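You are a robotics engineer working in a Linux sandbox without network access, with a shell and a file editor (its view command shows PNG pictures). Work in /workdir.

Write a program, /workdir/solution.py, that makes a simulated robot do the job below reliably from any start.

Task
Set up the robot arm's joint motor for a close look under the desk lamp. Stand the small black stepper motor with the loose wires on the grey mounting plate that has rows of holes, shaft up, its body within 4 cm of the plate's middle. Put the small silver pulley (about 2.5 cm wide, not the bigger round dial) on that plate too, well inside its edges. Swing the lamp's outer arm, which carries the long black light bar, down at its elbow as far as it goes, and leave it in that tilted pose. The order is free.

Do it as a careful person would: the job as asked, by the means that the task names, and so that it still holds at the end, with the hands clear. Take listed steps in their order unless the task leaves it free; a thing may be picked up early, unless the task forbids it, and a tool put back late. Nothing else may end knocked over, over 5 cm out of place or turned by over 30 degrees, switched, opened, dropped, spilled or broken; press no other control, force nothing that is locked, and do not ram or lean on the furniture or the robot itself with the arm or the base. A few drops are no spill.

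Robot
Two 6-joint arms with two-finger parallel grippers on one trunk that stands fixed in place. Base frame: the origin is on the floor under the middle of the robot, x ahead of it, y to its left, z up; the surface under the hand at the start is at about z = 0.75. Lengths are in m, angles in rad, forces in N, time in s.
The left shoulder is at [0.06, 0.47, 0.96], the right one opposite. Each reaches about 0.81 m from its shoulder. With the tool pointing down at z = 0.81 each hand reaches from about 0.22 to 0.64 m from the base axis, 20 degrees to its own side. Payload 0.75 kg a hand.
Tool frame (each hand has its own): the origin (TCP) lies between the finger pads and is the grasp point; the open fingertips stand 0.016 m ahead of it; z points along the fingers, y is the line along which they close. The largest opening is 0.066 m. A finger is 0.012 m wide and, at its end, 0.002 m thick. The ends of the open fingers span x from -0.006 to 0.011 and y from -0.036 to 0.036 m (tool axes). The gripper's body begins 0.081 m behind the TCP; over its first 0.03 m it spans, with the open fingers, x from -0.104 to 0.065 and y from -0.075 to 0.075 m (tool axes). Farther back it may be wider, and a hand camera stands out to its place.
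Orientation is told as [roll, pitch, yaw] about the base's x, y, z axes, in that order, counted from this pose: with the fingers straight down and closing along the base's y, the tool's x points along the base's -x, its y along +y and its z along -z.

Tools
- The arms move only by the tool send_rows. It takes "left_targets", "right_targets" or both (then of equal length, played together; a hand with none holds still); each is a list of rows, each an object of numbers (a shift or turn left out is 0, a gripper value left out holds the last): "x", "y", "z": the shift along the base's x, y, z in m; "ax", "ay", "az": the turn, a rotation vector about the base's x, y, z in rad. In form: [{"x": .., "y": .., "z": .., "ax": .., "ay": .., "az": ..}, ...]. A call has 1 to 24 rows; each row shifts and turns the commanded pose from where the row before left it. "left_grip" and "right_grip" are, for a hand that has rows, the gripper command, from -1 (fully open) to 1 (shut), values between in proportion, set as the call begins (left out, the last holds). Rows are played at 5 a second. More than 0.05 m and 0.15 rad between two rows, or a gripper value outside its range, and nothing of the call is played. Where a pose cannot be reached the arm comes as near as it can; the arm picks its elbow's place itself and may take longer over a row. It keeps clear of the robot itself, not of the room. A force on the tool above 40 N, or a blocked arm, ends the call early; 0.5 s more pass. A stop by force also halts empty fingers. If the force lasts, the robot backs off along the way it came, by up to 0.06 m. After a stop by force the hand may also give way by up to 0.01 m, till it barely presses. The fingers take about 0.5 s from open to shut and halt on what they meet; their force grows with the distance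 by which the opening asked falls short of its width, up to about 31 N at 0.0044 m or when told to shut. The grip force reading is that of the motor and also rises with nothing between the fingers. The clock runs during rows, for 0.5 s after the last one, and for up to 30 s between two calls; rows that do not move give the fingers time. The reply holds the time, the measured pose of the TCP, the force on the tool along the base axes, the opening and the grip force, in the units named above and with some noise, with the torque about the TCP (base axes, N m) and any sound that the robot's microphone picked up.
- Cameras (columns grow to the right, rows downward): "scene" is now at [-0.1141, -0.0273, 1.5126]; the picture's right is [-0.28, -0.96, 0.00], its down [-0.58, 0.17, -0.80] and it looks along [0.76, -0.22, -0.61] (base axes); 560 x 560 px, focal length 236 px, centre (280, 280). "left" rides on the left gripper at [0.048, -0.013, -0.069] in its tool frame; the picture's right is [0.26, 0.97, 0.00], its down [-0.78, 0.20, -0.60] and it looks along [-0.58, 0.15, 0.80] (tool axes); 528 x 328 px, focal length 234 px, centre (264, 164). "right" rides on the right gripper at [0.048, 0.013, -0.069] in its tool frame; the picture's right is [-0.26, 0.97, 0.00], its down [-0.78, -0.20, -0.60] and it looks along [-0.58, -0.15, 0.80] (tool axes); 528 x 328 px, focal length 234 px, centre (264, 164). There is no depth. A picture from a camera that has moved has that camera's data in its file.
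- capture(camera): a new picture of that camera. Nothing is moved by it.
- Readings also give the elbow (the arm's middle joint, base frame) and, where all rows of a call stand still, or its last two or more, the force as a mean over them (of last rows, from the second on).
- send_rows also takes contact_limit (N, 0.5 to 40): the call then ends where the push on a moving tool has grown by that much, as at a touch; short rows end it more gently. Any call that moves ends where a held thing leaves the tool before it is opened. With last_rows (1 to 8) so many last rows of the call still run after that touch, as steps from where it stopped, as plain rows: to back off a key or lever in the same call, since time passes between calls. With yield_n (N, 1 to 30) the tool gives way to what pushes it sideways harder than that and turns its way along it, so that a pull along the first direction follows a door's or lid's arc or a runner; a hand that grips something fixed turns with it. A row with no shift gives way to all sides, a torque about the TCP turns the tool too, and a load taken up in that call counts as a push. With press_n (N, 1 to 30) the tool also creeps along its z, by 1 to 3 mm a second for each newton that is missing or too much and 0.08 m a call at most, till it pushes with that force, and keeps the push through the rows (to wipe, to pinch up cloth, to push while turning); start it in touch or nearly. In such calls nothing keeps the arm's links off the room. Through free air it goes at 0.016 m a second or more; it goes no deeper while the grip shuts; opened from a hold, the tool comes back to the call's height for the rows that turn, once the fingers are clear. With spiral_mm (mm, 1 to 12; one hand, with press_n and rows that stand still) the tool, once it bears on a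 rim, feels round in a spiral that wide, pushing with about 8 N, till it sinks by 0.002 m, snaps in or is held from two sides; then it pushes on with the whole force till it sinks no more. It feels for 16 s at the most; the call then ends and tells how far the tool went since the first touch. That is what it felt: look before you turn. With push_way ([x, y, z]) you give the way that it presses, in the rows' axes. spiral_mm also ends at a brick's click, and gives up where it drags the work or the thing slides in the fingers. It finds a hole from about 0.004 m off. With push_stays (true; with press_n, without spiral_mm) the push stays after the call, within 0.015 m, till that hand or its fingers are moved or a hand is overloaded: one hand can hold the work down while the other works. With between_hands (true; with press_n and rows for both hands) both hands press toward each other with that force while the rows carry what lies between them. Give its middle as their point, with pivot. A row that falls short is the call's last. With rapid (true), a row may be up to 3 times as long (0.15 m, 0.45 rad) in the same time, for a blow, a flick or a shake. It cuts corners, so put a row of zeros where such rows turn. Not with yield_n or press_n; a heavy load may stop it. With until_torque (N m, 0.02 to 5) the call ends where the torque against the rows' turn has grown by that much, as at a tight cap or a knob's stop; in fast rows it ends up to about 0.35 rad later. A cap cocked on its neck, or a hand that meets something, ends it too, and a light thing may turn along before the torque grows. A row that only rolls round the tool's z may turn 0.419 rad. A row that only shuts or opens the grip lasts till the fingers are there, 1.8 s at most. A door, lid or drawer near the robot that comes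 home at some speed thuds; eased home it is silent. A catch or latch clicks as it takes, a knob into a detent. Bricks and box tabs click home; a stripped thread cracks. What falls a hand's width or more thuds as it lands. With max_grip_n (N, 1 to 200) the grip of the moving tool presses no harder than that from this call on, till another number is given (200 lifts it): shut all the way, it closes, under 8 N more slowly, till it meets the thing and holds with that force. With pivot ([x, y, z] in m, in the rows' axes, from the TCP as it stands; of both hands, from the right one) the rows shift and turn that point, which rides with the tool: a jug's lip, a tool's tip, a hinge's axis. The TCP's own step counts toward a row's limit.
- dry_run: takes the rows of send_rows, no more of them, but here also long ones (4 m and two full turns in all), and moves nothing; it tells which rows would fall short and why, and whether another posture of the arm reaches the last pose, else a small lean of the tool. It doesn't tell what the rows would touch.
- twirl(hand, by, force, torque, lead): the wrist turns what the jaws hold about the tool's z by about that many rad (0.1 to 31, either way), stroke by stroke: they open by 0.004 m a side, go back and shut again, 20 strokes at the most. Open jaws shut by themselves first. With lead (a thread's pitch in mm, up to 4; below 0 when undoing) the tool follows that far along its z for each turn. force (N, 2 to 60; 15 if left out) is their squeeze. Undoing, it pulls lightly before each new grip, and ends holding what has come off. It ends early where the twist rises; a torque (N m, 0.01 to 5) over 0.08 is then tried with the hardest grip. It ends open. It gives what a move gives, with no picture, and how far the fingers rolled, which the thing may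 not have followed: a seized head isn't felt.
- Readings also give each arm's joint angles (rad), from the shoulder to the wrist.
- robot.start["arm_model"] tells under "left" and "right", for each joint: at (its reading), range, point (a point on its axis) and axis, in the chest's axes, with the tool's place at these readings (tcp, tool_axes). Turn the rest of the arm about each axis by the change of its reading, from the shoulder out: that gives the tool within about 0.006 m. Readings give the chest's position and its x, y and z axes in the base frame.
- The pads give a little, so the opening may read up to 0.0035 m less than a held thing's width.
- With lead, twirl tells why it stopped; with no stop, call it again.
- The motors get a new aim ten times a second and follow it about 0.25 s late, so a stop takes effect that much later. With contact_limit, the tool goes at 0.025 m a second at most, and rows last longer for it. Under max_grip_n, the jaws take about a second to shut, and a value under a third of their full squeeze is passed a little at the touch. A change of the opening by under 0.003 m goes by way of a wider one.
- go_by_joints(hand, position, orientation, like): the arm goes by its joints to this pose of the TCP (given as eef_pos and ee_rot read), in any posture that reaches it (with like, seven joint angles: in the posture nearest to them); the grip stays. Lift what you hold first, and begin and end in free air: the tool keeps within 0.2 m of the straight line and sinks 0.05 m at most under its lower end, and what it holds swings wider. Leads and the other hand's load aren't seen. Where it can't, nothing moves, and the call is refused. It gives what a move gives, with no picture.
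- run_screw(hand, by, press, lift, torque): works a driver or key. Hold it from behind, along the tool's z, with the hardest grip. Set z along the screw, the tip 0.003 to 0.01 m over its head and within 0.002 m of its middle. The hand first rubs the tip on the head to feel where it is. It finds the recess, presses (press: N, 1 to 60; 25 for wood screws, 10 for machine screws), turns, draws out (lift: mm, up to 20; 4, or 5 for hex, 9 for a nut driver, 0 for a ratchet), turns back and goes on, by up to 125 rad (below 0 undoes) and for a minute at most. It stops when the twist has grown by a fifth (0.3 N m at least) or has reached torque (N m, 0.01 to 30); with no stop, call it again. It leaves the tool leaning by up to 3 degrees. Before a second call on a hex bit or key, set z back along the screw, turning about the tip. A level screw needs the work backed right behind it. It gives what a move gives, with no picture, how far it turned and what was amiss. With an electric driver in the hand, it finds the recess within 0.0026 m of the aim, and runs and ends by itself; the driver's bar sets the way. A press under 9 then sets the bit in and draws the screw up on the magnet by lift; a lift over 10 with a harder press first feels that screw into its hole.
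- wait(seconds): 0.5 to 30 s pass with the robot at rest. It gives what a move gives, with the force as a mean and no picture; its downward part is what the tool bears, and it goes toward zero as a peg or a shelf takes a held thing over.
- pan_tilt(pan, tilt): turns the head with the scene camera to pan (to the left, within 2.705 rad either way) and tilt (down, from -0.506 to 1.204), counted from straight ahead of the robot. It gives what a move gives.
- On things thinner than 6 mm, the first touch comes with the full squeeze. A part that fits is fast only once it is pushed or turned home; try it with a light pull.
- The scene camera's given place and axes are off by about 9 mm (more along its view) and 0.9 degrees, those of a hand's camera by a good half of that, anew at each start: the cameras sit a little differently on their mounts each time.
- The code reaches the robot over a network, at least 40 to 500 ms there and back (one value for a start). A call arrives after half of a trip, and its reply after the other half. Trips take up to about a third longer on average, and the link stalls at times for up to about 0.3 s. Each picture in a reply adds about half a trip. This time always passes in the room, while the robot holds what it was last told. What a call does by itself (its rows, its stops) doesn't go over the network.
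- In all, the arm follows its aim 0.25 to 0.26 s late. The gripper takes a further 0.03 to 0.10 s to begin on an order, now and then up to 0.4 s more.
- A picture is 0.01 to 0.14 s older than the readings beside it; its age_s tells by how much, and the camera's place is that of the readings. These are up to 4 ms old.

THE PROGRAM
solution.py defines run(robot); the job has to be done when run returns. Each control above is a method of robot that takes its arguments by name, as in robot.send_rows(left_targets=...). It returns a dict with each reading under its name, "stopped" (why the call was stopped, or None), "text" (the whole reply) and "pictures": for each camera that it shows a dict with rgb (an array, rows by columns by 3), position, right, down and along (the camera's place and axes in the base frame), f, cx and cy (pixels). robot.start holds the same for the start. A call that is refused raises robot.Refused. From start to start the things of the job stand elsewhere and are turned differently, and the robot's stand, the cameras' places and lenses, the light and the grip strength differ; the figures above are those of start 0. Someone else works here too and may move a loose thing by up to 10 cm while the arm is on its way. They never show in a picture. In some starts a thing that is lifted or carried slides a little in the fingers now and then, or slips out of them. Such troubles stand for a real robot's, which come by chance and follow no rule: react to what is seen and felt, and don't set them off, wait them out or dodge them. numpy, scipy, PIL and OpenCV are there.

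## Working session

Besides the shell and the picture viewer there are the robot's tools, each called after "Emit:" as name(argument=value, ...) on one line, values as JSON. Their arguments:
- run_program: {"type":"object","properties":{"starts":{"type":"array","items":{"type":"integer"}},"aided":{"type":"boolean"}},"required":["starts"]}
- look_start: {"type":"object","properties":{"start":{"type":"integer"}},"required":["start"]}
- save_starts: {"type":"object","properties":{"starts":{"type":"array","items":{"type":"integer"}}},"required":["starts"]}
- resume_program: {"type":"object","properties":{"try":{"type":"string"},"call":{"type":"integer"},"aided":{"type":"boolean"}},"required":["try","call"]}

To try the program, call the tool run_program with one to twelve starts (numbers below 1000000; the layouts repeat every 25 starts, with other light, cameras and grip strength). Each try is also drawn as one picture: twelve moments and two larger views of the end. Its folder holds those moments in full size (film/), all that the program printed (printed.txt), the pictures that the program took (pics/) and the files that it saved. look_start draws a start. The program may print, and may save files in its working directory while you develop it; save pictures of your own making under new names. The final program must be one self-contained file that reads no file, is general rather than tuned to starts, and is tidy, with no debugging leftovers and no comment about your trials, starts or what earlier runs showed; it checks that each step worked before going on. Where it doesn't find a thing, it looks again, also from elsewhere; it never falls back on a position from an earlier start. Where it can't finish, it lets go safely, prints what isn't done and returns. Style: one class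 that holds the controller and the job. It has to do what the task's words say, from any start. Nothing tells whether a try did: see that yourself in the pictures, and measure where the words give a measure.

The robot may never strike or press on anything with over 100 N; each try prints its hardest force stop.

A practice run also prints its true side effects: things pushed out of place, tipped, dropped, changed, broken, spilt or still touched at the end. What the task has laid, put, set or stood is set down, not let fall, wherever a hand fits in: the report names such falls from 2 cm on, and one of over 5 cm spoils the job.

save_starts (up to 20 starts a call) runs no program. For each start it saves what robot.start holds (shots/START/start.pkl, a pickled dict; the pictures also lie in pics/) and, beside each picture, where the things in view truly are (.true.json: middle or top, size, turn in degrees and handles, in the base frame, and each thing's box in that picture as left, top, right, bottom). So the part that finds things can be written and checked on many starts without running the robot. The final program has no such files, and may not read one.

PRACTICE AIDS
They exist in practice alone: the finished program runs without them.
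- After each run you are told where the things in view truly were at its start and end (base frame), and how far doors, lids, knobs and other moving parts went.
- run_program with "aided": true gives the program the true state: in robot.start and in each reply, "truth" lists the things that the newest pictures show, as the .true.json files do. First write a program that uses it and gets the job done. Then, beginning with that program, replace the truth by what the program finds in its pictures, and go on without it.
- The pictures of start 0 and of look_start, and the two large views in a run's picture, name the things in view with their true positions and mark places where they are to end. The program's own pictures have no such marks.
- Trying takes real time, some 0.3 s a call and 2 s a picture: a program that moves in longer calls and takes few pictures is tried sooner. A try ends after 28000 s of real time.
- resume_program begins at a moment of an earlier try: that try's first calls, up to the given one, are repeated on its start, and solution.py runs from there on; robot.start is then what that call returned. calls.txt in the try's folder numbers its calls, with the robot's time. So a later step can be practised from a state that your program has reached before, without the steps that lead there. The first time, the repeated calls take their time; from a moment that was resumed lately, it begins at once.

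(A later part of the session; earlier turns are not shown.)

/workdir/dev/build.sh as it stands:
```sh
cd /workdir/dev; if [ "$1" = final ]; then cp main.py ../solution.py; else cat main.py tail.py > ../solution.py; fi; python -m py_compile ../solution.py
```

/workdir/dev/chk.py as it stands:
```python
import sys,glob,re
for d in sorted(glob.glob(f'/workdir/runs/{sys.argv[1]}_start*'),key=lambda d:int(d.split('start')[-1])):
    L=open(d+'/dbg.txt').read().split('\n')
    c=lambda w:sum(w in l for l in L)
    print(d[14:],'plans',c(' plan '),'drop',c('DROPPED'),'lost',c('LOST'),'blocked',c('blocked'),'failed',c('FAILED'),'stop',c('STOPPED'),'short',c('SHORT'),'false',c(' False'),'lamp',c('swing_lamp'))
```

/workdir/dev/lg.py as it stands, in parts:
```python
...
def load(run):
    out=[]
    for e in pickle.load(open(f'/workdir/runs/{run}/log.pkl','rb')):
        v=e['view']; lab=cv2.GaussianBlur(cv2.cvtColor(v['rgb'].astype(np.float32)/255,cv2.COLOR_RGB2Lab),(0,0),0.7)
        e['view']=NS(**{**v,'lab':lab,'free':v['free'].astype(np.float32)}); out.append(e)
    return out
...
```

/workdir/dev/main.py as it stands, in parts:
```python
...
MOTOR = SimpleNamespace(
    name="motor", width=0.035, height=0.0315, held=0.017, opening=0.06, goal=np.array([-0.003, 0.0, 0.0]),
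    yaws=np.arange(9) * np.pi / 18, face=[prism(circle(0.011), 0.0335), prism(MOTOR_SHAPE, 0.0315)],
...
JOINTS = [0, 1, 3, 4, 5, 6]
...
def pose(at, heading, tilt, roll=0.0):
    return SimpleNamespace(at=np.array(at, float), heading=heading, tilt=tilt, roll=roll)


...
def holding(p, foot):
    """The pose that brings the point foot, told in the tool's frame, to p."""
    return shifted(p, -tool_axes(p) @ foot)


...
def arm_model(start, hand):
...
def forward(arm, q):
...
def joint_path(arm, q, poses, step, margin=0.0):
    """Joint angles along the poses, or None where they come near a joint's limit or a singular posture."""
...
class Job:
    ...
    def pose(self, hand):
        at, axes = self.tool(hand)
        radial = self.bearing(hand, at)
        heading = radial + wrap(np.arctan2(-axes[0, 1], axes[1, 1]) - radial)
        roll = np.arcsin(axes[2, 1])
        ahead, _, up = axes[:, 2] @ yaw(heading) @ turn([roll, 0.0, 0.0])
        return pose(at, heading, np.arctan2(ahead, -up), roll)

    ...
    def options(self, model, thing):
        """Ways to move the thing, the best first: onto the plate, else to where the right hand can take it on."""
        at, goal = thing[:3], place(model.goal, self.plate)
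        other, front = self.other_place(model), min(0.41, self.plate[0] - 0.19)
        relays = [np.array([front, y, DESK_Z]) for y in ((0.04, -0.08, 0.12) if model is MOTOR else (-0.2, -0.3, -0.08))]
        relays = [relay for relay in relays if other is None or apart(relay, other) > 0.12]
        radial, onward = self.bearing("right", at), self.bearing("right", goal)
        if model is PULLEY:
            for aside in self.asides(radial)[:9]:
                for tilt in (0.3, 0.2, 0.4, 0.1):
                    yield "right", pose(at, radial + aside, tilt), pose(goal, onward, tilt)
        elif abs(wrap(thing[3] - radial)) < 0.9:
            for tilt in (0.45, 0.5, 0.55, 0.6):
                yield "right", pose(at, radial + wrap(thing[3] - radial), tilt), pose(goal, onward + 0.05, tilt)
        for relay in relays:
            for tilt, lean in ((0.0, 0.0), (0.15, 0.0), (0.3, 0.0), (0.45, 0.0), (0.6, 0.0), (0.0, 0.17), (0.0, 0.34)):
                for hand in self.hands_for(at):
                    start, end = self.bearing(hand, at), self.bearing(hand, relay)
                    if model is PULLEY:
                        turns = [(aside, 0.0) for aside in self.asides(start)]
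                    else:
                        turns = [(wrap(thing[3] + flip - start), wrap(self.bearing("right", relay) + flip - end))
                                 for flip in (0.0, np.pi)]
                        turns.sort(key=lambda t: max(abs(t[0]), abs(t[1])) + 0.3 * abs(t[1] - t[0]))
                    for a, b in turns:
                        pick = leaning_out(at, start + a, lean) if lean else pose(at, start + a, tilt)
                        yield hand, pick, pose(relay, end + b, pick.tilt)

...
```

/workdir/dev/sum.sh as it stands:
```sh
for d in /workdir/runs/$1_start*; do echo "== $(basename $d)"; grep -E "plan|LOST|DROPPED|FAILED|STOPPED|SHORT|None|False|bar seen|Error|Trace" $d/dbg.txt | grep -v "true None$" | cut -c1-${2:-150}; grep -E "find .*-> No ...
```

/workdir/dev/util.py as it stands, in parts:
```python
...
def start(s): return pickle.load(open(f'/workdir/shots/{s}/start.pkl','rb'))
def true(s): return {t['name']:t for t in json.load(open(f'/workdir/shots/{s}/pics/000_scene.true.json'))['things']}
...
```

```bash
cd /workdir && export OMP_NUM_THREADS=1 OPENBLAS_NUM_THREADS=1 && python - <<'E'
import sys,pickle,numpy as np
sys.path.insert(0,'dev')
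from main import *
import json,glob
st=pickle.load(open('shots/12/start.pkl','rb'))
arm=arm_model(st,'right')
q0=np.array(st['right_joint angles'])[JOINTS]
for x in (0.623,0.618,0.613):
  for tilt in (0.45,0.5,0.55,0.6):
    p=holding(pose([x,-0.097,0.766+0.034],0.63,tilt),np.array([0.009,0,0.026]))
    q=joint_path(arm,q0,[pose(st['right_eef_pos'],0,0),p],0.03)[-1]
    J=forward(arm,q)[2]
    F=np.linalg.solve(J.T,np.array([0,1,-1,0,0,0.]))
    print(x,tilt,q.round(2),np.linalg.norm(F[:3]).round(2))
xs=[]
for f in sorted(glob.glob('shots/*/pics/000_scene.true.json')):
    T=json.load(open(f)); T=T if isinstance(T,list) else T.get('things',T)
    for t in T:
        if t['name']=='mounting plate': xs.append(t['top'][:2])
print(xs)
E
```

```text
0.623 0.45 [ 0.58  1.05  0.69  0.03  0.95 -0.06] 20.21
0.623 0.5 [ 0.58  0.99  0.82  0.03  0.83 -0.07] 16.22
0.623 0.55 [ 0.58  0.95  0.92  0.04  0.72 -0.08] 14.02
0.623 0.6 [ 0.58  0.92  1.01  0.05  0.62 -0.09] 12.6
0.618 0.45 [ 0.58  1.02  0.75  0.03  0.93 -0.06] 18.28
0.618 0.5 [ 0.58  0.97  0.86  0.03  0.81 -0.06] 15.21
0.618 0.55 [ 0.58  0.93  0.96  0.04  0.7  -0.07] 13.37
0.618 0.6 [ 0.58  0.9   1.04  0.05  0.6  -0.08] 12.13
0.613 0.45 [ 0.59  1.    0.79  0.02  0.9  -0.05] 16.86
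0.613 0.5 [ 0.59  0.95  0.9   0.03  0.79 -0.06] 14.37
0.613 0.55 [ 0.59  0.91  1.    0.04  0.69 -0.07] 12.81
0.613 0.6 [ 0.59  0.88  1.08  0.05  0.59 -0.08] 11.72
[[0.626, -0.097], [0.576, -0.097], [0.626, -0.097], [0.626, -0.097], [0.626, -0.097], [0.626, -0.097], [0.626, -0.097], [0.676, -0.147], [0.576, -0.097], [0.626, -0.197], [0.676, -0.147], [0.626, -0.097], [0.626, -0.097], [0.626, -0.097], [0.626, -0.097], [0.626, -0.097], [0.626, -0.097], [0.626, -0.097], [0.626, -0.097], [0.626, -0.147], [0.626, -0.097], [0.576, -0.097], [0.626, -0.097], [0.626, -0.097], [0.626, -0.147]]
```

```bash
cd /workdir && sed -i 's/for tilt in (0.45, 0.5, 0.55, 0.6):/for tilt in (0.5, 0.55, 0.6, 0.45):/; s/goal=np.array(\[-0.003, 0.0, 0.0\])/goal=np.array([-0.006, 0.0, 0.0])/' dev/main.py && grep -n "0.5, 0.55, 0.6, 0.45\|-0.006, 0.0, 0.0" dev/main.py && sh dev/build.sh; sh dev/sum.sh 024 170
```

```text
75:    name="motor", width=0.035, height=0.0315, held=0.017, opening=0.06, goal=np.array([-0.006, 0.0, 0.0]),
717:            for tilt in (0.5, 0.55, 0.6, 0.45):
== 024_start26
  12.0 plan pulley right [266, -243, 748] h0.81 t0.20 -> [555, -183, 766] h0.53 t0.20 held 0.015 dry 0 
  61.9 plan motor right [385, -62, 741] h1.78 t0.45 -> [574, -117, 766] h0.65 t0.45 held 0.017 dry 0 
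 167.4   bar seen at 69.0
== 024_start31
  13.1 plan pulley right [239, -112, 749] h2.37 t0.30 -> [567, -157, 766] h0.55 t0.30 held 0.015 dry 23 
  31.4   find pulley near [245, -105, 750] -> None sup 0.12 true ([223, -177, 750], 0)
  31.4 approach LOST
  37.4 plan pulley right [217, -180, 750] h2.77 t0.40 -> [567, -157, 766] h0.55 t0.40 held 0.015 dry 31 
  65.5   find pulley near [222, -173, 750] -> None sup 0.72 true ([223, -177, 750], 0)
  65.5 approach LOST
  72.1 plan pulley right [216, -179, 747] h2.77 t0.30 -> [567, -157, 766] h0.55 t0.30 held 0.015 dry 29 
 110.9 carry DROPPED
 139.4 plan pulley right [387, -168, 747] h0.80 t0.30 -> [567, -157, 766] h0.55 t0.30 held 0.015 dry 0 
 189.3 plan motor left [230, 104, 747] h-1.68 t0.02 r-0.17 -> [378, 40, 750] h1.01 t0.02 held 0.020 dry 30 
 269.7 plan motor right [374, 25, 746] h0.98 t0.45 -> [565, -91, 766] h0.69 t0.45 held 0.017 dry 0 
 384.4   bar seen at 69.0
== 024_start32
  12.9 plan pulley right [442, -288, 746] h0.39 t0.30 -> [598, -174, 766] h0.50 t0.30 held 0.015 dry 0 
  37.3 carry DROPPED
  65.5 plan motor left [385, 168, 745] h-0.86 t0.00 -> [410, 40, 750] h0.97 t0.00 held 0.017 dry 0 
 130.8 plan motor right [423, 43, 742] h0.99 t0.45 -> [627, -103, 766] h0.62 t0.45 held 0.017 dry 0 
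 244.1   bar seen at 69.0
== 024_start35
  12.6 plan pulley right [408, -170, 746] h0.77 t0.30 -> [612, -177, 766] h0.49 t0.30 held 0.015 dry 0 
  19.9   find pulley near [406, -164, 743] -> None sup 0.05 true ([325, -102, 750], 0)
  19.9 approach LOST
  24.1 plan pulley right [328, -110, 744] h0.77 t0.30 -> [612, -177, 766] h0.49 t0.30 held 0.015 dry 0 
  71.5 plan motor left [392, 160, 747] h-0.64 t0.00 -> [410, 40, 750] h0.97 t0.00 held 0.017 dry 0 
 130.5 plan motor right [412, 37, 744] h0.95 t0.45 -> [630, -103, 766] h0.62 t0.45 held 0.017 dry 0 
 236.8   bar seen at 69.0
```

Emit:
run_program(starts=[39,40,41,42,43,45,46,47,48,49,59,60], aided=true)

```text
start 39: the program ran to its end; ended at 223 s after 165 calls; force stops 0; side effects: none; picture: runs/025_start39/film.png
truly, at the start (base frame, m): stepper motor middle [0.323, 0.122, 0.766], turned -91.0 degrees; mounting plate top [0.626, -0.097, 0.766], turned -90.0 degrees; large pulley middle [0.417, -0.316, 0.757], turned -11.0 degrees; lamp head middle [0.559, -0.298, 1.253], turned to -25.0 degrees (shut -25.0, open 25.0); bolt middle [0.3, -0.62, 0.759], turned -10.0 degrees; nut middle [0.375, -0.615, 0.754], turned -90.0 degrees; steel parts dish middle [0.36, 0.66, 0.771], turned -90.0 degrees; bolt middle [0.29, -0.655, 0.759], turned 7.0 degrees; nut middle [0.385, -0.645, 0.754], turned -70.0 degrees
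truly, at the end (base frame, m): stepper motor middle [0.656, -0.054, 0.782], turned 36.0 degrees; mounting plate top [0.626, -0.097, 0.766], turned -90.0 degrees; large pulley middle [0.619, -0.187, 0.773], turned -5.0 degrees; lamp head middle [0.633, -0.298, 1.104], turned to 25.0 degrees (shut -25.0, open 25.0); bolt middle [0.3, -0.62, 0.759], turned -10.0 degrees; bolt middle [0.29, -0.655, 0.759], turned 7.0 degrees; nut middle [0.375, -0.615, 0.754], turned -90.0 degrees; washer middle [0.42, -0.62, 0.751], turned -90.0 degrees; washer middle [0.44, -0.65, 0.751], turned -90.0 degrees; motor test jig middle [0.385, -0.76, 0.78], turned -90.0 degrees; test disc middle [0.385, -0.8, 0.822], turned to -0.0 degrees (shut 0.0, open 360.0); supply lead middle [0.57, -0.631, 0.753]; supply lead middle [0.612, -0.616, 0.753]
truly, parts that move: lamp head turns from -25 (shut) to 25 (open) degrees: -25 at the start, -25 to 25 on the way, 25 at the end; kitchen scale tare button slides from 0 (shut) to 2 (open) mm: -0 at the start, -0 to -0 on the way, -0 at the end; test disc turns from 0 (shut) to 360 (open) degrees: -0 at the start, -0 to -0 on the way, -0 at the end; right arrow key slides from 0 (shut) to 4 (open) mm: -0 at the start, -0 to -0 on the way, -0 at the end; down arrow key slides from 0 (shut) to 4 (open) mm: -0 at the start, -0 to -0 on the way, -0 at the end; left arrow key slides from 0 (shut) to 4 (open) mm: -0 at the start, -0 to -0 on the way, -0 at the end; right ctrl key slides from 0 (shut) to 4 (open) mm: -0 at the start, -0 to -0 on the way, -0 at the end; computer power button slides from 0 (shut) to 2 (open) mm: -0 at the start, -0 to -0 on the way, -0 at the end
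Done.

start 40: the program ran to its end; ended at 219 s after 145 calls; force stops 0; side effects: none; picture: runs/025_start40/film.png
truly, at the start (base frame, m): stepper motor middle [0.361, 0.102, 0.766], turned 154.0 degrees; mounting plate top [0.676, -0.147, 0.766], turned -90.0 degrees; large pulley middle [0.533, -0.332, 0.757], turned -15.0 degrees; lamp head middle [0.609, -0.348, 1.253], turned to -25.0 degrees (shut -25.0, open 25.0); steel parts dish middle [0.41, 0.61, 0.771], turned -90.0 degrees; bolt middle [0.35, -0.67, 0.759], turned -10.0 degrees
truly, at the end (base frame, m): stepper motor middle [0.703, -0.104, 0.782], turned 31.0 degrees; mounting plate top [0.676, -0.147, 0.766], turned -90.0 degrees; large pulley middle [0.634, -0.24, 0.773], turned -16.0 degrees; lamp head middle [0.683, -0.348, 1.104], turned to 25.0 degrees (shut -25.0, open 25.0); bolt middle [0.35, -0.67, 0.759], turned -10.0 degrees; steel parts dish middle [0.41, 0.61, 0.771], turned -90.0 degrees; bolt middle [0.34, -0.705, 0.759], turned 7.0 degrees; nut middle [0.425, -0.665, 0.754], turned -90.0 degrees; washer middle [0.47, -0.67, 0.751], turned -90.0 degrees; washer middle [0.49, -0.7, 0.751], turned -90.0 degrees; motor test jig middle [0.435, -0.81, 0.78], turned -90.0 degrees; test disc middle [0.435, -0.85, 0.822], turned to -0.0 degrees (shut 0.0, open 360.0); kitchen scale middle [0.42, 0.81, 0.759], turned -90.0 degrees; supply lead middle [0.62, -0.681, 0.753]
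truly, parts that move: lamp head turns from -25 (shut) to 25 (open) degrees: -25 at the start, -25 to 25 on the way, 25 at the end; kitchen scale tare button slides from 0 (shut) to 2 (open) mm: -0 at the start, -0 to -0 on the way, -0 at the end; test disc turns from 0 (shut) to 360 (open) degrees: -0 at the start, -0 to -0 on the way, -0 at the end; right arrow key slides from 0 (shut) to 4 (open) mm: -0 at the start, -0 to -0 on the way, -0 at the end; down arrow key slides from 0 (shut) to 4 (open) mm: -0 at the start, -0 to -0 on the way, -0 at the end; left arrow key slides from 0 (shut) to 4 (open) mm: -0 at the start, -0 to -0 on the way, -0 at the end; right ctrl key slides from 0 (shut) to 4 (open) mm: -0 at the start, -0 to -0 on the way, -0 at the end; menu key slides from 0 (shut) to 4 (open) mm: -0 at the start, -0 to -0 on the way, -0 at the end
Done.

start 41: the program ran to its end; ended at 221 s after 141 calls; force stops 0; side effects: none; picture: runs/025_start41/film.png
truly, at the start (base frame, m): stepper motor middle [0.378, 0.142, 0.766], turned -36.0 degrees; mounting plate top [0.576, -0.097, 0.766], turned -90.0 degrees; large pulley middle [0.286, -0.281, 0.757], turned -159.0 degrees; lamp head middle [0.509, -0.298, 1.253], turned to -25.0 degrees (shut -25.0, open 25.0); nut middle [0.325, -0.615, 0.754], turned -90.0 degrees; bolt middle [0.25, -0.62, 0.759], turned -10.0 degrees; steel parts dish middle [0.31, 0.66, 0.771], turned -90.0 degrees; washer middle [0.37, -0.62, 0.751], turned -90.0 degrees; upper door latch middle [0.679, -0.465, 0.934], turned to 0.0 degrees (shut 0.0, open 90.0); nut middle [0.335, -0.645, 0.754], turned -70.0 degrees; bolt middle [0.24, -0.655, 0.759], turned 7.0 degrees
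truly, at the end (base frame, m): stepper motor middle [0.618, -0.058, 0.782], turned 34.0 degrees; mounting plate top [0.576, -0.097, 0.766], turned -90.0 degrees; large pulley middle [0.559, -0.177, 0.773], turned -170.0 degrees; lamp head middle [0.583, -0.298, 1.104], turned to 25.0 degrees (shut -25.0, open 25.0); bolt middle [0.25, -0.62, 0.759], turned -10.0 degrees; nut middle [0.325, -0.615, 0.754], turned -90.0 degrees; bolt middle [0.24, -0.655, 0.759], turned 7.0 degrees; washer middle [0.37, -0.62, 0.751], turned -90.0 degrees; nut middle [0.335, -0.645, 0.754], turned -70.0 degrees; run switch middle [0.317, -0.711, 0.794], turned to -22.0 degrees (shut -22.0, open 22.0); motor test jig middle [0.335, -0.76, 0.78], turned -90.0 degrees; test disc middle [0.335, -0.8, 0.822], turned to -0.0 degrees (shut 0.0, open 360.0); supply lead middle [0.52, -0.631, 0.753]; supply lead middle [0.562, -0.616, 0.753]; crumpled tissue middle [0.578, 0.347, 0.764]
truly, parts that move: lamp head turns from -25 (shut) to 25 (open) degrees: -25 at the start, -25 to 25 on the way, 25 at the end; upper door latch turns from 0 (shut) to 90 (open) degrees: 0 at the start, 0 to 0 on the way, 0 at the end; kitchen scale tare button slides from 0 (shut) to 2 (open) mm: -0 at the start, -0 to -0 on the way, -0 at the end; motor shaft turns from 0 (shut) to 360 (open) degrees: 0 at the start, 0 to 0 on the way, -0 at the end; test disc turns from 0 (shut) to 360 (open) degrees: -0 at the start, -0 to -0 on the way, -0 at the end; lower door latch turns from 0 (shut) to 90 (open) degrees: -0 at the start, -0 to -0 on the way, -0 at the end; system key slides from 0 (shut) to 4 (open) mm: -0 at the start, -0 to -0 on the way, -0 at the end; right alt key slides from 0 (shut) to 4 (open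) mm: -0 at the start, -0 to -0 on the way, -0 at the end
Done.

start 42: the program ran to its end; ended at 205 s after 151 calls; force stops 1, the hardest at 40 N; side effects: none; picture: runs/025_start42/film.png
truly, at the start (base frame, m): stepper motor middle [0.415, 0.042, 0.766], turned 153.0 degrees; mounting plate top [0.626, -0.197, 0.766], turned -90.0 degrees; large pulley middle [0.404, -0.308, 0.757], turned -134.0 degrees; lamp head middle [0.559, -0.398, 1.253], turned to -25.0 degrees (shut -25.0, open 25.0); steel parts dish middle [0.36, 0.56, 0.771], turned -90.0 degrees
truly, at the end (base frame, m): stepper motor middle [0.667, -0.176, 0.782], turned 26.0 degrees; mounting plate top [0.626, -0.197, 0.766], turned -90.0 degrees; large pulley middle [0.595, -0.296, 0.773], turned -138.0 degrees; lamp head middle [0.633, -0.398, 1.104], turned to 25.0 degrees (shut -25.0, open 25.0); steel parts dish middle [0.36, 0.56, 0.771], turned -90.0 degrees; bolt middle [0.3, -0.72, 0.759], turned -10.0 degrees; nut middle [0.375, -0.715, 0.754], turned -90.0 degrees; bolt middle [0.29, -0.755, 0.759], turned 7.0 degrees; nut middle [0.385, -0.745, 0.754], turned -70.0 degrees; kitchen scale middle [0.37, 0.76, 0.759], turned -90.0 degrees; run switch middle [0.367, -0.811, 0.794], turned to -22.0 degrees (shut -22.0, open 22.0); motor test jig middle [0.385, -0.86, 0.78], turned -90.0 degrees; supply lead middle [0.57, -0.731, 0.753]; test disc middle [0.385, -0.9, 0.822], turned to -0.0 degrees (shut 0.0, open 360.0)
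truly, parts that move: lamp head turns from -25 (shut) to 25 (open) degrees: -25 at the start, -25 to 25 on the way, 25 at the end; kitchen scale tare button slides from 0 (shut) to 2 (open) mm: -0 at the start, -0 to -0 on the way, -0 at the end; run switch turns from -22 (shut) to 22 (open) degrees: -22 at the start, -22 to -22 on the way, -22 at the end; motor shaft turns from 0 (shut) to 360 (open) degrees: 0 at the start, 0 to 0 on the way, -0 at the end; left arrow key slides from 0 (shut) to 4 (open) mm: -0 at the start, -0 to -0 on the way, -0 at the end; down arrow key slides from 0 (shut) to 4 (open) mm: -0 at the start, -0 to -0 on the way, -0 at the end; right arrow key slides from 0 (shut) to 4 (open) mm: -0 at the start, -0 to -0 on the way, -0 at the end; right ctrl key slides from 0 (shut) to 4 (open) mm: -0 at the start, -0 to -0 on the way, -0 at the end
Done.

start 43: the program ran to its end; ended at 206 s after 149 calls; force stops 1, the hardest at 40 N; side effects: none; picture: runs/025_start43/film.png
truly, at the start (base frame, m): stepper motor middle [0.336, 0.027, 0.766], turned -96.0 degrees; mounting plate top [0.676, -0.147, 0.766], turned -90.0 degrees; large pulley middle [0.411, -0.214, 0.757], turned 34.0 degrees; lamp head middle [0.609, -0.348, 1.253], turned to -25.0 degrees (shut -25.0, open 25.0); steel parts dish middle [0.41, 0.61, 0.771], turned -90.0 degrees; bolt middle [0.35, -0.67, 0.759], turned -10.0 degrees
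truly, at the end (base frame, m): stepper motor middle [0.706, -0.107, 0.782], turned 31.0 degrees; mounting plate top [0.676, -0.147, 0.766], turned -90.0 degrees; large pulley middle [0.638, -0.229, 0.773], turned 12.0 degrees; lamp head middle [0.684, -0.348, 1.105], turned to 25.0 degrees (shut -25.0, open 25.0); bolt middle [0.35, -0.67, 0.759], turned -10.0 degrees; steel parts dish middle [0.41, 0.61, 0.771], turned -90.0 degrees; bolt middle [0.34, -0.705, 0.759], turned 7.0 degrees; washer middle [0.47, -0.67, 0.751], turned -90.0 degrees; washer middle [0.49, -0.7, 0.751], turned -90.0 degrees; motor test jig middle [0.435, -0.81, 0.78], turned -90.0 degrees; test disc middle [0.435, -0.85, 0.822], turned to -0.0 degrees (shut 0.0, open 360.0); kitchen scale middle [0.42, 0.81, 0.759], turned -90.0 degrees; supply lead middle [0.62, -0.681, 0.753]
truly, parts that move: lamp head turns from -25 (shut) to 25 (open) degrees: -25 at the start, -25 to 25 on the way, 25 at the end; kitchen scale tare button slides from 0 (shut) to 2 (open) mm: -0 at the start, -0 to -0 on the way, -0 at the end; test disc turns from 0 (shut) to 360 (open) degrees: -0 at the start, -0 to -0 on the way, -0 at the end; right ctrl key slides from 0 (shut) to 4 (open) mm: -0 at the start, -0 to -0 on the way, -0 at the end; space key slides from 0 (shut) to 4 (open) mm: -0 at the start, -0 to -0 on the way, -0 at the end; menu key slides from 0 (shut) to 4 (open) mm: -0 at the start, -0 to -0 on the way, -0 at the end; right shift key slides from 0 (shut) to 4 (open) mm: -0 at the start, -0 to -0 on the way, -0 at the end; enter key slides from 0 (shut) to 4 (open) mm: -0 at the start, -0 to -0 on the way, -0 at the end
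Done.

start 45: the program ran to its end; ended at 181 s after 149 calls; force stops 0; side effects: none; picture: runs/025_start45/film.png
truly, at the start (base frame, m): stepper motor middle [0.427, 0.212, 0.766], turned 26.0 degrees; mounting plate top [0.626, -0.097, 0.766], turned -90.0 degrees; large pulley middle [0.466, -0.165, 0.757], turned -20.0 degrees; lamp head middle [0.559, -0.298, 1.253], turned to -25.0 degrees (shut -25.0, open 25.0); bolt middle [0.3, -0.62, 0.759], turned -10.0 degrees; nut middle [0.375, -0.615, 0.754], turned -90.0 degrees; bolt middle [0.29, -0.655, 0.759], turned 7.0 degrees; steel parts dish middle [0.36, 0.66, 0.771], turned -90.0 degrees; nut middle [0.385, -0.645, 0.754], turned -70.0 degrees; washer middle [0.42, -0.62, 0.751], turned -90.0 degrees
truly, at the end (base frame, m): stepper motor middle [0.663, -0.05, 0.782], turned 37.0 degrees; mounting plate top [0.626, -0.097, 0.766], turned -90.0 degrees; large pulley middle [0.601, -0.174, 0.773], turned -36.0 degrees; lamp head middle [0.633, -0.298, 1.104], turned to 25.0 degrees (shut -25.0, open 25.0); bolt middle [0.3, -0.62, 0.759], turned -10.0 degrees; bolt middle [0.29, -0.655, 0.759], turned 7.0 degrees; nut middle [0.375, -0.615, 0.754], turned -90.0 degrees; washer middle [0.42, -0.62, 0.751], turned -90.0 degrees; run switch middle [0.367, -0.711, 0.794], turned to -22.0 degrees (shut -22.0, open 22.0); steel parts dish middle [0.36, 0.66, 0.771], turned -90.0 degrees; washer middle [0.44, -0.65, 0.751], turned -90.0 degrees; motor test jig middle [0.385, -0.76, 0.78], turned -90.0 degrees; test disc middle [0.385, -0.8, 0.822], turned to -0.0 degrees (shut 0.0, open 360.0); supply lead middle [0.57, -0.631, 0.753]; supply lead middle [0.612, -0.616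, 0.753]; kitchen scale middle [0.37, 0.86, 0.759], turned -90.0 degrees
truly, parts that move: lamp head turns from -25 (shut) to 25 (open) degrees: -25 at the start, -25 to 25 on the way, 25 at the end; kitchen scale tare button slides from 0 (shut) to 2 (open) mm: -0 at the start, -0 to -0 on the way, -0 at the end; motor shaft turns from 0 (shut) to 360 (open) degrees: 0 at the start, 0 to 0 on the way, -0 at the end; test disc turns from 0 (shut) to 360 (open) degrees: -0 at the start, -0 to -0 on the way, -0 at the end; space key slides from 0 (shut) to 4 (open) mm: -0 at the start, -0 to -0 on the way, -0 at the end; upper door latch turns from 0 (shut) to 90 (open) degrees: 0 at the start, 0 to 0 on the way, 0 at the end; page down key slides from 0 (shut) to 4 (open) mm: -0 at the start, -0 to -0 on the way, -0 at the end; page up key slides from 0 (shut) to 4 (open) mm: -0 at the start, -0 to -0 on the way, -0 at the end
Done.

start 46: the program ran to its end; ended at 292 s after 217 calls; force stops 0; side effects: none; picture: runs/025_start46/film.png
truly, at the start (base frame, m): stepper motor middle [0.441, 0.002, 0.766], turned -71.0 degrees; mounting plate top [0.626, -0.097, 0.766], turned -90.0 degrees; large pulley middle [0.299, -0.157, 0.757], turned -90.0 degrees; lamp head middle [0.559, -0.298, 1.253], turned to -25.0 degrees (shut -25.0, open 25.0); bolt middle [0.3, -0.62, 0.759], turned -10.0 degrees; nut middle [0.375, -0.615, 0.754], turned -90.0 degrees; bolt middle [0.29, -0.655, 0.759], turned 7.0 degrees; steel parts dish middle [0.36, 0.66, 0.771], turned -90.0 degrees; nut middle [0.385, -0.645, 0.754], turned -70.0 degrees; washer middle [0.42, -0.62, 0.751], turned -90.0 degrees
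truly, at the end (base frame, m): stepper motor middle [0.647, -0.042, 0.782], turned 40.0 degrees; mounting plate top [0.626, -0.097, 0.766], turned -90.0 degrees; large pulley middle [0.609, -0.191, 0.773], turned -112.0 degrees; lamp head middle [0.633, -0.298, 1.104], turned to 25.0 degrees (shut -25.0, open 25.0); bolt middle [0.3, -0.62, 0.759], turned -10.0 degrees; bolt middle [0.29, -0.655, 0.759], turned 7.0 degrees; nut middle [0.375, -0.615, 0.754], turned -90.0 degrees; nut middle [0.385, -0.645, 0.754], turned -70.0 degrees; steel parts dish middle [0.36, 0.66, 0.771], turned -90.0 degrees; run switch middle [0.367, -0.711, 0.794], turned to -22.0 degrees (shut -22.0, open 22.0); washer middle [0.42, -0.62, 0.751], turned -90.0 degrees; washer middle [0.44, -0.65, 0.751], turned -90.0 degrees; motor test jig middle [0.385, -0.76, 0.78], turned -90.0 degrees; test disc middle [0.385, -0.8, 0.822], turned to -0.0 degrees (shut 0.0, open 360.0); supply lead middle [0.57, -0.631, 0.753]; supply lead middle [0.612, -0.616, 0.753]
truly, parts that move: lamp head turns from -25 (shut) to 25 (open) degrees: -25 at the start, -25 to 25 on the way, 25 at the end; kitchen scale tare button slides from 0 (shut) to 2 (open) mm: -0 at the start, -0 to -0 on the way, -0 at the end; test disc turns from 0 (shut) to 360 (open) degrees: -0 at the start, -0 to -0 on the way, -0 at the end; motor shaft turns from 0 (shut) to 360 (open) degrees: 0 at the start, -2.4 to 0.3 on the way, -2.3 at the end; right alt key slides from 0 (shut) to 4 (open) mm: -0 at the start, -0 to -0 on the way, -0 at the end; space key slides from 0 (shut) to 4 (open) mm: -0 at the start, -0 to -0 on the way, -0 at the end; menu key slides from 0 (shut) to 4 (open) mm: -0 at the start, -0 to -0 on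 the way, -0 at the end; system key slides from 0 (shut) to 4 (open) mm: -0 at the start, -0 to -0 on the way, -0 at the end
Done.

start 47: the program ran to its end; ended at 189 s after 136 calls; force stops 0; side effects: none; picture: runs/025_start47/film.png
truly, at the start (base frame, m): stepper motor middle [0.427, 0.219, 0.766], turned 56.0 degrees; mounting plate top [0.626, -0.097, 0.766], turned -90.0 degrees; large pulley middle [0.433, -0.204, 0.757], turned 177.0 degrees; lamp head middle [0.559, -0.298, 1.253], turned to -25.0 degrees (shut -25.0, open 25.0); bolt middle [0.3, -0.62, 0.759], turned -10.0 degrees; nut middle [0.375, -0.615, 0.754], turned -90.0 degrees; bolt middle [0.29, -0.655, 0.759], turned 7.0 degrees; steel parts dish middle [0.36, 0.66, 0.771], turned -90.0 degrees; nut middle [0.385, -0.645, 0.754], turned -70.0 degrees; washer middle [0.42, -0.62, 0.751], turned -90.0 degrees
truly, at the end (base frame, m): stepper motor middle [0.657, -0.054, 0.782], turned 36.0 degrees; mounting plate top [0.626, -0.097, 0.766], turned -90.0 degrees; large pulley middle [0.588, -0.196, 0.773], turned 159.0 degrees; lamp head middle [0.633, -0.298, 1.104], turned to 25.0 degrees (shut -25.0, open 25.0); bolt middle [0.3, -0.62, 0.759], turned -10.0 degrees; bolt middle [0.29, -0.655, 0.759], turned 7.0 degrees; nut middle [0.375, -0.615, 0.754], turned -90.0 degrees; nut middle [0.385, -0.645, 0.754], turned -70.0 degrees; run switch middle [0.367, -0.711, 0.794], turned to -22.0 degrees (shut -22.0, open 22.0); washer middle [0.42, -0.62, 0.751], turned -90.0 degrees; steel parts dish middle [0.36, 0.66, 0.771], turned -90.0 degrees; washer middle [0.44, -0.65, 0.751], turned -90.0 degrees; motor test jig middle [0.385, -0.76, 0.78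], turned -90.0 degrees; test disc middle [0.385, -0.8, 0.822], turned to -0.0 degrees (shut 0.0, open 360.0); supply lead middle [0.57, -0.631, 0.753]; supply lead middle [0.612, -0.616, 0.753]
truly, parts that move: lamp head turns from -25 (shut) to 25 (open) degrees: -25 at the start, -25 to 25 on the way, 25 at the end; kitchen scale tare button slides from 0 (shut) to 2 (open) mm: -0 at the start, -0 to -0 on the way, -0 at the end; motor shaft turns from 0 (shut) to 360 (open) degrees: 0 at the start, 0 to 0 on the way, -0 at the end; test disc turns from 0 (shut) to 360 (open) degrees: -0 at the start, -0 to -0 on the way, -0 at the end; upper door latch turns from 0 (shut) to 90 (open) degrees: 0 at the start, 0 to 0 on the way, 0 at the end; right shift key slides from 0 (shut) to 4 (open) mm: -0 at the start, -0 to -0 on the way, -0 at the end; space key slides from 0 (shut) to 4 (open) mm: -0 at the start, -0 to -0 on the way, -0 at the end; down arrow key slides from 0 (shut) to 4 (open) mm: -0 at the start, -0 to -0 on the way, -0 at the end
Done.

start 48: the program ran to its end; ended at 223 s after 154 calls; force stops 0; side effects: none; picture: runs/025_start48/film.png
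truly, at the start (base frame, m): stepper motor middle [0.353, -0.076, 0.766], turned -52.0 degrees; mounting plate top [0.626, -0.097, 0.766], turned -90.0 degrees; large pulley middle [0.334, -0.268, 0.757], turned 49.0 degrees; lamp head middle [0.559, -0.298, 1.253], turned to -25.0 degrees (shut -25.0, open 25.0); bolt middle [0.3, -0.62, 0.759], turned -10.0 degrees; nut middle [0.375, -0.615, 0.754], turned -90.0 degrees; steel parts dish middle [0.36, 0.66, 0.771], turned -90.0 degrees; run switch middle [0.367, -0.711, 0.794], turned to -22.0 degrees (shut -22.0, open 22.0); bolt middle [0.29, -0.655, 0.759], turned 7.0 degrees
truly, at the end (base frame, m): stepper motor middle [0.663, -0.064, 0.782], turned 29.0 degrees; mounting plate top [0.626, -0.097, 0.766], turned -90.0 degrees; large pulley middle [0.618, -0.176, 0.773], turned 33.0 degrees; lamp head middle [0.633, -0.298, 1.104], turned to 25.0 degrees (shut -25.0, open 25.0); bolt middle [0.3, -0.62, 0.759], turned -10.0 degrees; bolt middle [0.29, -0.655, 0.759], turned 7.0 degrees; nut middle [0.375, -0.615, 0.754], turned -90.0 degrees; nut middle [0.385, -0.645, 0.754], turned -70.0 degrees; washer middle [0.42, -0.62, 0.751], turned -90.0 degrees; washer middle [0.44, -0.65, 0.751], turned -90.0 degrees; motor test jig middle [0.385, -0.76, 0.78], turned -90.0 degrees; test disc middle [0.385, -0.8, 0.822], turned to -0.0 degrees (shut 0.0, open 360.0); supply lead middle [0.57, -0.631, 0.753]; supply lead middle [0.612, -0.616, 0.753]
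truly, parts that move: lamp head turns from -25 (shut) to 25 (open) degrees: -25 at the start, -25 to 25 on the way, 25 at the end; run switch turns from -22 (shut) to 22 (open) degrees: -22 at the start, -22 to -22 on the way, -22 at the end; kitchen scale tare button slides from 0 (shut) to 2 (open) mm: -0 at the start, -0 to -0 on the way, -0 at the end; test disc turns from 0 (shut) to 360 (open) degrees: -0 at the start, -0 to -0 on the way, -0 at the end; right arrow key slides from 0 (shut) to 4 (open) mm: -0 at the start, -0 to -0 on the way, -0 at the end; system key slides from 0 (shut) to 4 (open) mm: -0 at the start, -0 to -0 on the way, -0 at the end; right alt key slides from 0 (shut) to 4 (open) mm: -0 at the start, -0 to -0 on the way, -0 at the end; right shift key slides from 0 (shut) to 4 (open) mm: -0 at the start, -0 to -0 on the way, -0 at the end
Done.

start 49: the program ran to its end; ended at 207 s after 139 calls; force stops 0; side effects: none; picture: runs/025_start49/film.png
truly, at the start (base frame, m): stepper motor middle [0.324, 0.057, 0.766], turned -6.0 degrees; mounting plate top [0.626, -0.097, 0.766], turned -90.0 degrees; large pulley middle [0.405, -0.29, 0.757], turned -142.0 degrees; lamp head middle [0.559, -0.298, 1.253], turned to -25.0 degrees (shut -25.0, open 25.0); bolt middle [0.3, -0.62, 0.759], turned -10.0 degrees; nut middle [0.375, -0.615, 0.754], turned -90.0 degrees; steel parts dish middle [0.36, 0.66, 0.771], turned -90.0 degrees; bolt middle [0.29, -0.655, 0.759], turned 7.0 degrees; nut middle [0.385, -0.645, 0.754], turned -70.0 degrees
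truly, at the end (base frame, m): stepper motor middle [0.663, -0.05, 0.782], turned 38.0 degrees; mounting plate top [0.626, -0.097, 0.766], turned -90.0 degrees; large pulley middle [0.587, -0.165, 0.773], turned -134.0 degrees; lamp head middle [0.633, -0.298, 1.104], turned to 25.0 degrees (shut -25.0, open 25.0); bolt middle [0.3, -0.62, 0.759], turned -10.0 degrees; bolt middle [0.29, -0.655, 0.759], turned 7.0 degrees; nut middle [0.375, -0.615, 0.754], turned -90.0 degrees; nut middle [0.385, -0.645, 0.754], turned -70.0 degrees; steel parts dish middle [0.36, 0.66, 0.771], turned -90.0 degrees; run switch middle [0.367, -0.711, 0.794], turned to -22.0 degrees (shut -22.0, open 22.0); washer middle [0.42, -0.62, 0.751], turned -90.0 degrees; washer middle [0.44, -0.65, 0.751], turned -90.0 degrees; motor test jig middle [0.385, -0.76, 0.78], turned -90.0 degrees; test disc middle [0.385, -0.8, 0.822], turned to -0.0 degrees (shut 0.0, open 360.0); supply lead middle [0.57, -0.631, 0.753]; supply lead middle [0.612, -0.616, 0.753]
truly, parts that move: lamp head turns from -25 (shut) to 25 (open) degrees: -25 at the start, -25 to 25 on the way, 25 at the end; kitchen scale tare button slides from 0 (shut) to 2 (open) mm: -0 at the start, -0 to -0 on the way, -0 at the end; test disc turns from 0 (shut) to 360 (open) degrees: -0 at the start, -0 to -0 on the way, -0 at the end; lower door latch turns from 0 (shut) to 90 (open) degrees: -0 at the start, -0 to -0 on the way, -0 at the end; right arrow key slides from 0 (shut) to 4 (open) mm: -0 at the start, -0 to -0 on the way, -0 at the end; down arrow key slides from 0 (shut) to 4 (open) mm: -0 at the start, -0 to -0 on the way, -0 at the end; left arrow key slides from 0 (shut) to 4 (open) mm: -0 at the start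, -0 to -0 on the way, -0 at the end; right ctrl key slides from 0 (shut) to 4 (open) mm: -0 at the start, -0 to -0 on the way, -0 at the end
Done.

start 59: the program ran to its end; ended at 209 s after 136 calls; force stops 0; side effects: none; picture: runs/025_start59/film.png
truly, at the start (base frame, m): stepper motor middle [0.372, -0.025, 0.766], turned 14.0 degrees; mounting plate top [0.626, -0.147, 0.766], turned -90.0 degrees; large pulley middle [0.487, -0.308, 0.757], turned -168.0 degrees; lamp head middle [0.559, -0.348, 1.253], turned to -25.0 degrees (shut -25.0, open 25.0); steel parts dish middle [0.36, 0.61, 0.771], turned -90.0 degrees; bolt middle [0.3, -0.67, 0.759], turned -10.0 degrees
truly, at the end (base frame, m): stepper motor middle [0.656, -0.101, 0.782], turned 27.0 degrees; mounting plate top [0.626, -0.147, 0.766], turned -90.0 degrees; large pulley middle [0.596, -0.212, 0.773], turned -165.0 degrees; lamp head middle [0.633, -0.348, 1.104], turned to 25.0 degrees (shut -25.0, open 25.0); steel parts dish middle [0.36, 0.61, 0.771], turned -90.0 degrees; bolt middle [0.3, -0.67, 0.759], turned -10.0 degrees; nut middle [0.375, -0.665, 0.754], turned -90.0 degrees; bolt middle [0.29, -0.705, 0.759], turned 7.0 degrees; washer middle [0.42, -0.67, 0.751], turned -90.0 degrees; kitchen scale tare button middle [0.284, 0.755, 0.769], slid to -0.0 (shut 0.0, open 0.002); washer middle [0.44, -0.7, 0.751], turned -90.0 degrees; motor test jig middle [0.385, -0.81, 0.78], turned -90.0 degrees; kitchen scale middle [0.37, 0.81, 0.759], turned -90.0 degrees; test disc middle [0.385, -0.85, 0.822], turned to -0.0 degrees (shut 0.0, open 360.0); supply lead middle [0.57, -0.681, 0.753]; supply lead middle [0.612, -0.666, 0.753]
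truly, parts that move: lamp head turns from -25 (shut) to 25 (open) degrees: -25 at the start, -25 to 25 on the way, 25 at the end; kitchen scale tare button slides from 0 (shut) to 2 (open) mm: -0 at the start, -0 to -0 on the way, -0 at the end; test disc turns from 0 (shut) to 360 (open) degrees: -0 at the start, -0 to -0 on the way, -0 at the end; upper door latch turns from 0 (shut) to 90 (open) degrees: 0 at the start, 0 to 0 on the way, 0 at the end; space key slides from 0 (shut) to 4 (open) mm: -0 at the start, -0 to -0 on the way, -0 at the end; page up key slides from 0 (shut) to 4 (open) mm: -0 at the start, -0 to -0 on the way, -0 at the end; right arrow key slides from 0 (shut) to 4 (open) mm: -0 at the start, -0 to -0 on the way, -0 at the end; down arrow key slides from 0 (shut) to 4 (open) mm: -0 at the start, -0 to -0 on the way, -0 at the end
Done.

start 60: the program ran to its end; ended at 231 s after 141 calls; force stops 0; side effects: none; picture: runs/025_start60/film.png
truly, at the start (base frame, m): stepper motor middle [0.444, 0.139, 0.766], turned -37.0 degrees; mounting plate top [0.626, -0.097, 0.766], turned -90.0 degrees; large pulley middle [0.404, -0.161, 0.757], turned -74.0 degrees; lamp head middle [0.559, -0.298, 1.253], turned to -25.0 degrees (shut -25.0, open 25.0); bolt middle [0.3, -0.62, 0.759], turned -10.0 degrees; nut middle [0.375, -0.615, 0.754], turned -90.0 degrees; steel parts dish middle [0.36, 0.66, 0.771], turned -90.0 degrees; bolt middle [0.29, -0.655, 0.759], turned 7.0 degrees; nut middle [0.385, -0.645, 0.754], turned -70.0 degrees
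truly, at the end (base frame, m): stepper motor middle [0.661, -0.06, 0.782], turned 37.0 degrees; mounting plate top [0.626, -0.097, 0.766], turned -90.0 degrees; large pulley middle [0.58, -0.168, 0.773], turned -94.0 degrees; lamp head middle [0.633, -0.298, 1.104], turned to 25.0 degrees (shut -25.0, open 25.0); bolt middle [0.3, -0.62, 0.759], turned -10.0 degrees; bolt middle [0.29, -0.655, 0.759], turned 7.0 degrees; nut middle [0.375, -0.615, 0.754], turned -90.0 degrees; washer middle [0.42, -0.62, 0.751], turned -90.0 degrees; run switch middle [0.367, -0.711, 0.794], turned to -22.0 degrees (shut -22.0, open 22.0); steel parts dish middle [0.36, 0.66, 0.771], turned -90.0 degrees; washer middle [0.44, -0.65, 0.751], turned -90.0 degrees; motor test jig middle [0.385, -0.76, 0.78], turned -90.0 degrees; test disc middle [0.385, -0.8, 0.822], turned to -0.0 degrees (shut 0.0, open 360.0); supply lead middle [0.57, -0.631, 0.753]; supply lead middle [0.612, -0.616, 0.753]; kitchen scale middle [0.37, 0.86, 0.759], turned -90.0 degrees
truly, parts that move: lamp head turns from -25 (shut) to 25 (open) degrees: -25 at the start, -25 to 25 on the way, 25 at the end; kitchen scale tare button slides from 0 (shut) to 2 (open) mm: -0 at the start, -0 to -0 on the way, -0 at the end; motor shaft turns from 0 (shut) to 360 (open) degrees: 0 at the start, 0 to 0 on the way, -0 at the end; test disc turns from 0 (shut) to 360 (open) degrees: -0 at the start, -0 to -0 on the way, -0 at the end; down arrow key slides from 0 (shut) to 4 (open) mm: -0 at the start, -0 to -0 on the way, -0 at the end; right arrow key slides from 0 (shut) to 4 (open) mm: -0 at the start, -0 to -0 on the way, -0 at the end; space key slides from 0 (shut) to 4 (open) mm: -0 at the start, -0 to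 -0 on the way, -0 at the end; up arrow key slides from 0 (shut) to 4 (open) mm: -0 at the start, -0 to -0 on the way, -0 at the end
Done.
```

```bash
cd /workdir && python dev/chk.py 025; for s in 42 43; do echo == $s; grep -B6 -A6 STOPPED runs/025_start$s/dbg.txt | cut -c1-260; done; echo; grep -E "plan|LOST|DROPPED|FAILED|None" runs/025_start46/dbg.txt | cut -c1-200
cat > dev/goal.py <<'E'
import sys,re,numpy as np
# usage: goal.py "mx my yaw px py"...
for a in sys.argv[1:]:
    s,mx,my,yw,px,py=map(float,a.split())
    t=np.radians(yw-1); R=np.array([[np.cos(t),-np.sin(t)],[np.sin(t),np.cos(t)]])
    b=np.array([mx,my])+R@[-0.053,-0.014]
    print(int(s),(1000*(b-[px,py])).round(),round(1000*np.linalg.norm(b-[px,py])))
E
python dev/goal.py "39 .656 -.054 36 .626 -.097" "40 .703 -.104 31 .676 -.147" "41 .618 -.058 34 .576 -.097" "42 .667 -.176 26 .626 -.197" "43 .706 -.107 31 .676 -.147" "45 .663 -.05 37 .626 -.097" "46 .647 -.042 40 .626 -.097" "47 .657 -.054 36 .626 -.097" "48 .663 -.064 29 .626 -.097" "49 .663 -.05 38 .626 -.097" "59 .656 -.101 27 .626 -.147" "60 .661 -.06 37 .626 -.097"
```

```text
025_start39 plans 4 drop 0 lost 1 blocked 0 failed 0 stop 0 short 0 false 0 lamp 1
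025_start40 plans 3 drop 0 lost 0 blocked 0 failed 0 stop 0 short 0 false 0 lamp 1
025_start41 plans 3 drop 0 lost 0 blocked 0 failed 0 stop 0 short 0 false 0 lamp 1
025_start42 plans 3 drop 0 lost 0 blocked 0 failed 0 stop 1 short 0 false 0 lamp 1
025_start43 plans 3 drop 0 lost 0 blocked 0 failed 0 stop 1 short 0 false 0 lamp 1
025_start45 plans 3 drop 0 lost 0 blocked 0 failed 0 stop 0 short 0 false 0 lamp 1
025_start46 plans 6 drop 2 lost 1 blocked 0 failed 0 stop 0 short 0 false 0 lamp 1
025_start47 plans 3 drop 0 lost 0 blocked 0 failed 0 stop 0 short 0 false 0 lamp 1
025_start48 plans 4 drop 0 lost 1 blocked 0 failed 0 stop 0 short 0 false 0 lamp 1
025_start49 plans 3 drop 0 lost 0 blocked 0 failed 0 stop 0 short 0 false 0 lamp 1
025_start59 plans 3 drop 1 lost 0 blocked 0 failed 0 stop 0 short 0 false 0 lamp 1
025_start60 plans 3 drop 0 lost 0 blocked 0 failed 0 stop 0 short 0 false 0 lamp 1
== 42
 157.3   spots motor [[628, -223, 766], [589, -309, 766], [740, -29, 750]] plate [628, -210, 766, -3]
 157.3 confirm motor True plate [626, -208, 766, -3] true [0.626, -0.197, 0.766]
 157.3 bring motor True
 159.1 grip ('right', 0.066) 0.0662
 163.9 move r [556, -324, 1312] h-0.00 t1.25 e[-1, -2, -3] F[-14.5, -4.6, -11.1] o0.0662 
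 169.0 move r [597, -324, 1146] h-0.00 t1.47 e[0, 3, 10] F[5.9, 4.8, 11.5] o0.0655 
 194.4 STOPPED stopped in row 2 (right hand): the force on the tool passed its limit at 40 N (the readings are from after the stop); the commanded pose is now the measured one
 196.4 feel True [597, -321, 1157] [2.4, 2.4, 1.9, 2.1, 1.3, 1.6, 2.6, 1.6, 1.5, 1.2, 1.6, 1.0, 1.8, 1.3, 1.9, 1.2, 1.4, 1.0, 1.6, 1.3, 1.0, 0.1, 0.4, 0.0] Fz 17.5 -> [628, -319, 1123]
 199.1 move r [528, -319, 1153] h0.01 t1.55 e[-4, 2, 14] F[14.3, 4.7, 1.6] o0.066 
 202.8 move r [270, -500, 1060] h0.00 t0.30 e[-1, 0, 1] F[9.7, -0.3, 6.3] o0.066 
 204.3 move r [270, -500, 980] h0.00 t0.00 e[4, -2, -2] F[-0.1, -0.7, 5.6] o0.066 
 204.3   bar seen at 69.0
 204.3 swing_lamp True [25.0, [0.633, -0.398, 1.104], [0.756, -0.449, 1.258]]
== 43
 154.3   spots motor [[666, -143, 766], [631, -229, 766], [791, 34, 750]] plate [673, -146, 766, -1]
 154.3 confirm motor True plate [675, -148, 766, -1] true [0.676, -0.147, 0.766]
 154.3 bring motor True
 156.5 grip ('right', 0.066) 0.0661
 161.8 move r [589, -260, 1320] h0.00 t1.25 e[1, 3, -6] F[-18.1, -11.8, -18.6] o0.0661 
 166.9 move r [630, -260, 1154] h0.00 t1.47 e[3, 0, 5] F[0.6, -0.5, 7.2] o0.0661 
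 194.5 STOPPED stopped in row 2 (right hand): the force on the tool passed its limit at 40 N (the readings are from after the stop); the commanded pose is now the measured one
 196.4 feel True [633, -260, 1159] [1.4, 2.3, 1.3, 2.3, 2.5, 4.4, 2.1, 1.7, 1.6, 1.9, 1.7, 1.7, 2.1, 1.7, 1.2, 1.3, 2.3, 1.3, 1.2, 2.3, 1.6, 2.3, 1.6, 0.2, 0.0, -0.1] Fz 11.0 -> [670, -261, 1116]
 199.1 move r [570, -261, 1146] h-0.00 t1.52 e[-3, 1, 15] F[15.1, 7.9, 0.2] o0.0661 
 203.3 move r [270, -500, 1060] h0.00 t0.30 e[-2, 1, 5] F[10.1, -0.9, 5.3] o0.0661 
 204.7 move r [270, -500, 980] h0.00 t0.00 e[4, -3, -3] F[-1.0, -0.7, 7.2] o0.0661 
 204.7   bar seen at 69.0
 204.7 swing_lamp True [25.0, [0.684, -0.348, 1.105], [0.807, -0.399, 1.259]]

  11.5 plan pulley right [293, -151, 751] h0.80 t0.30 -> [612, -195, 766] h0.46 t0.30 held 0.015 dry 0 
  33.7 carry DROPPED
  56.4 plan motor left [410, 57, 742] h-1.24 t0.00 -> [410, 40, 750] h0.97 t0.00 held 0.017 dry 0 
  63.3   find motor near [410, 57, 742] -> None sup 0.39 true ([417, -4, 750], -78.0, 0)
  63.3 approach LOST
  67.2 plan motor left [421, -27, 739] h-1.33 t0.30 -> [410, 40, 750] h0.97 t0.30 held 0.017 dry 0 
 120.8 plan motor right [404, 37, 742] h0.95 t0.50 -> [620, -89, 766] h0.65 t0.50 held 0.017 dry 0 
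 139.0 carry DROPPED
 149.4 plan motor right [405, 36, 741] h0.93 t0.50 -> [620, -89, 766] h0.65 t0.50 held 0.017 dry 0 
 187.4   find motor near [614, -90, 766] -> None sup 0.46 true ([608, -88, 766], 41.0, 0)
 193.0 plan motor right [612, -67, 760] h0.68 t0.50 -> [620, -89, 766] h0.65 t0.50 held 0.017 dry 0 
 229.0   find motor near [616, -92, 766] -> None sup 0.47 true ([615, -86, 766], 40.0, 0)
39 [-5.  1.] 6
40 [-12.   4.] 13
41 [ 5. -2.] 5
42 [ -1. -14.] 14
43 [-9.  1.] 9
45 [2. 5.] 5
46 [-11.  11.] 16
47 [-4.  1.] 5
48 [-3. -4.] 5
49 [3. 4.] 5
59 [-11.  10.] 15
60 [ 0. -5.] 5
```

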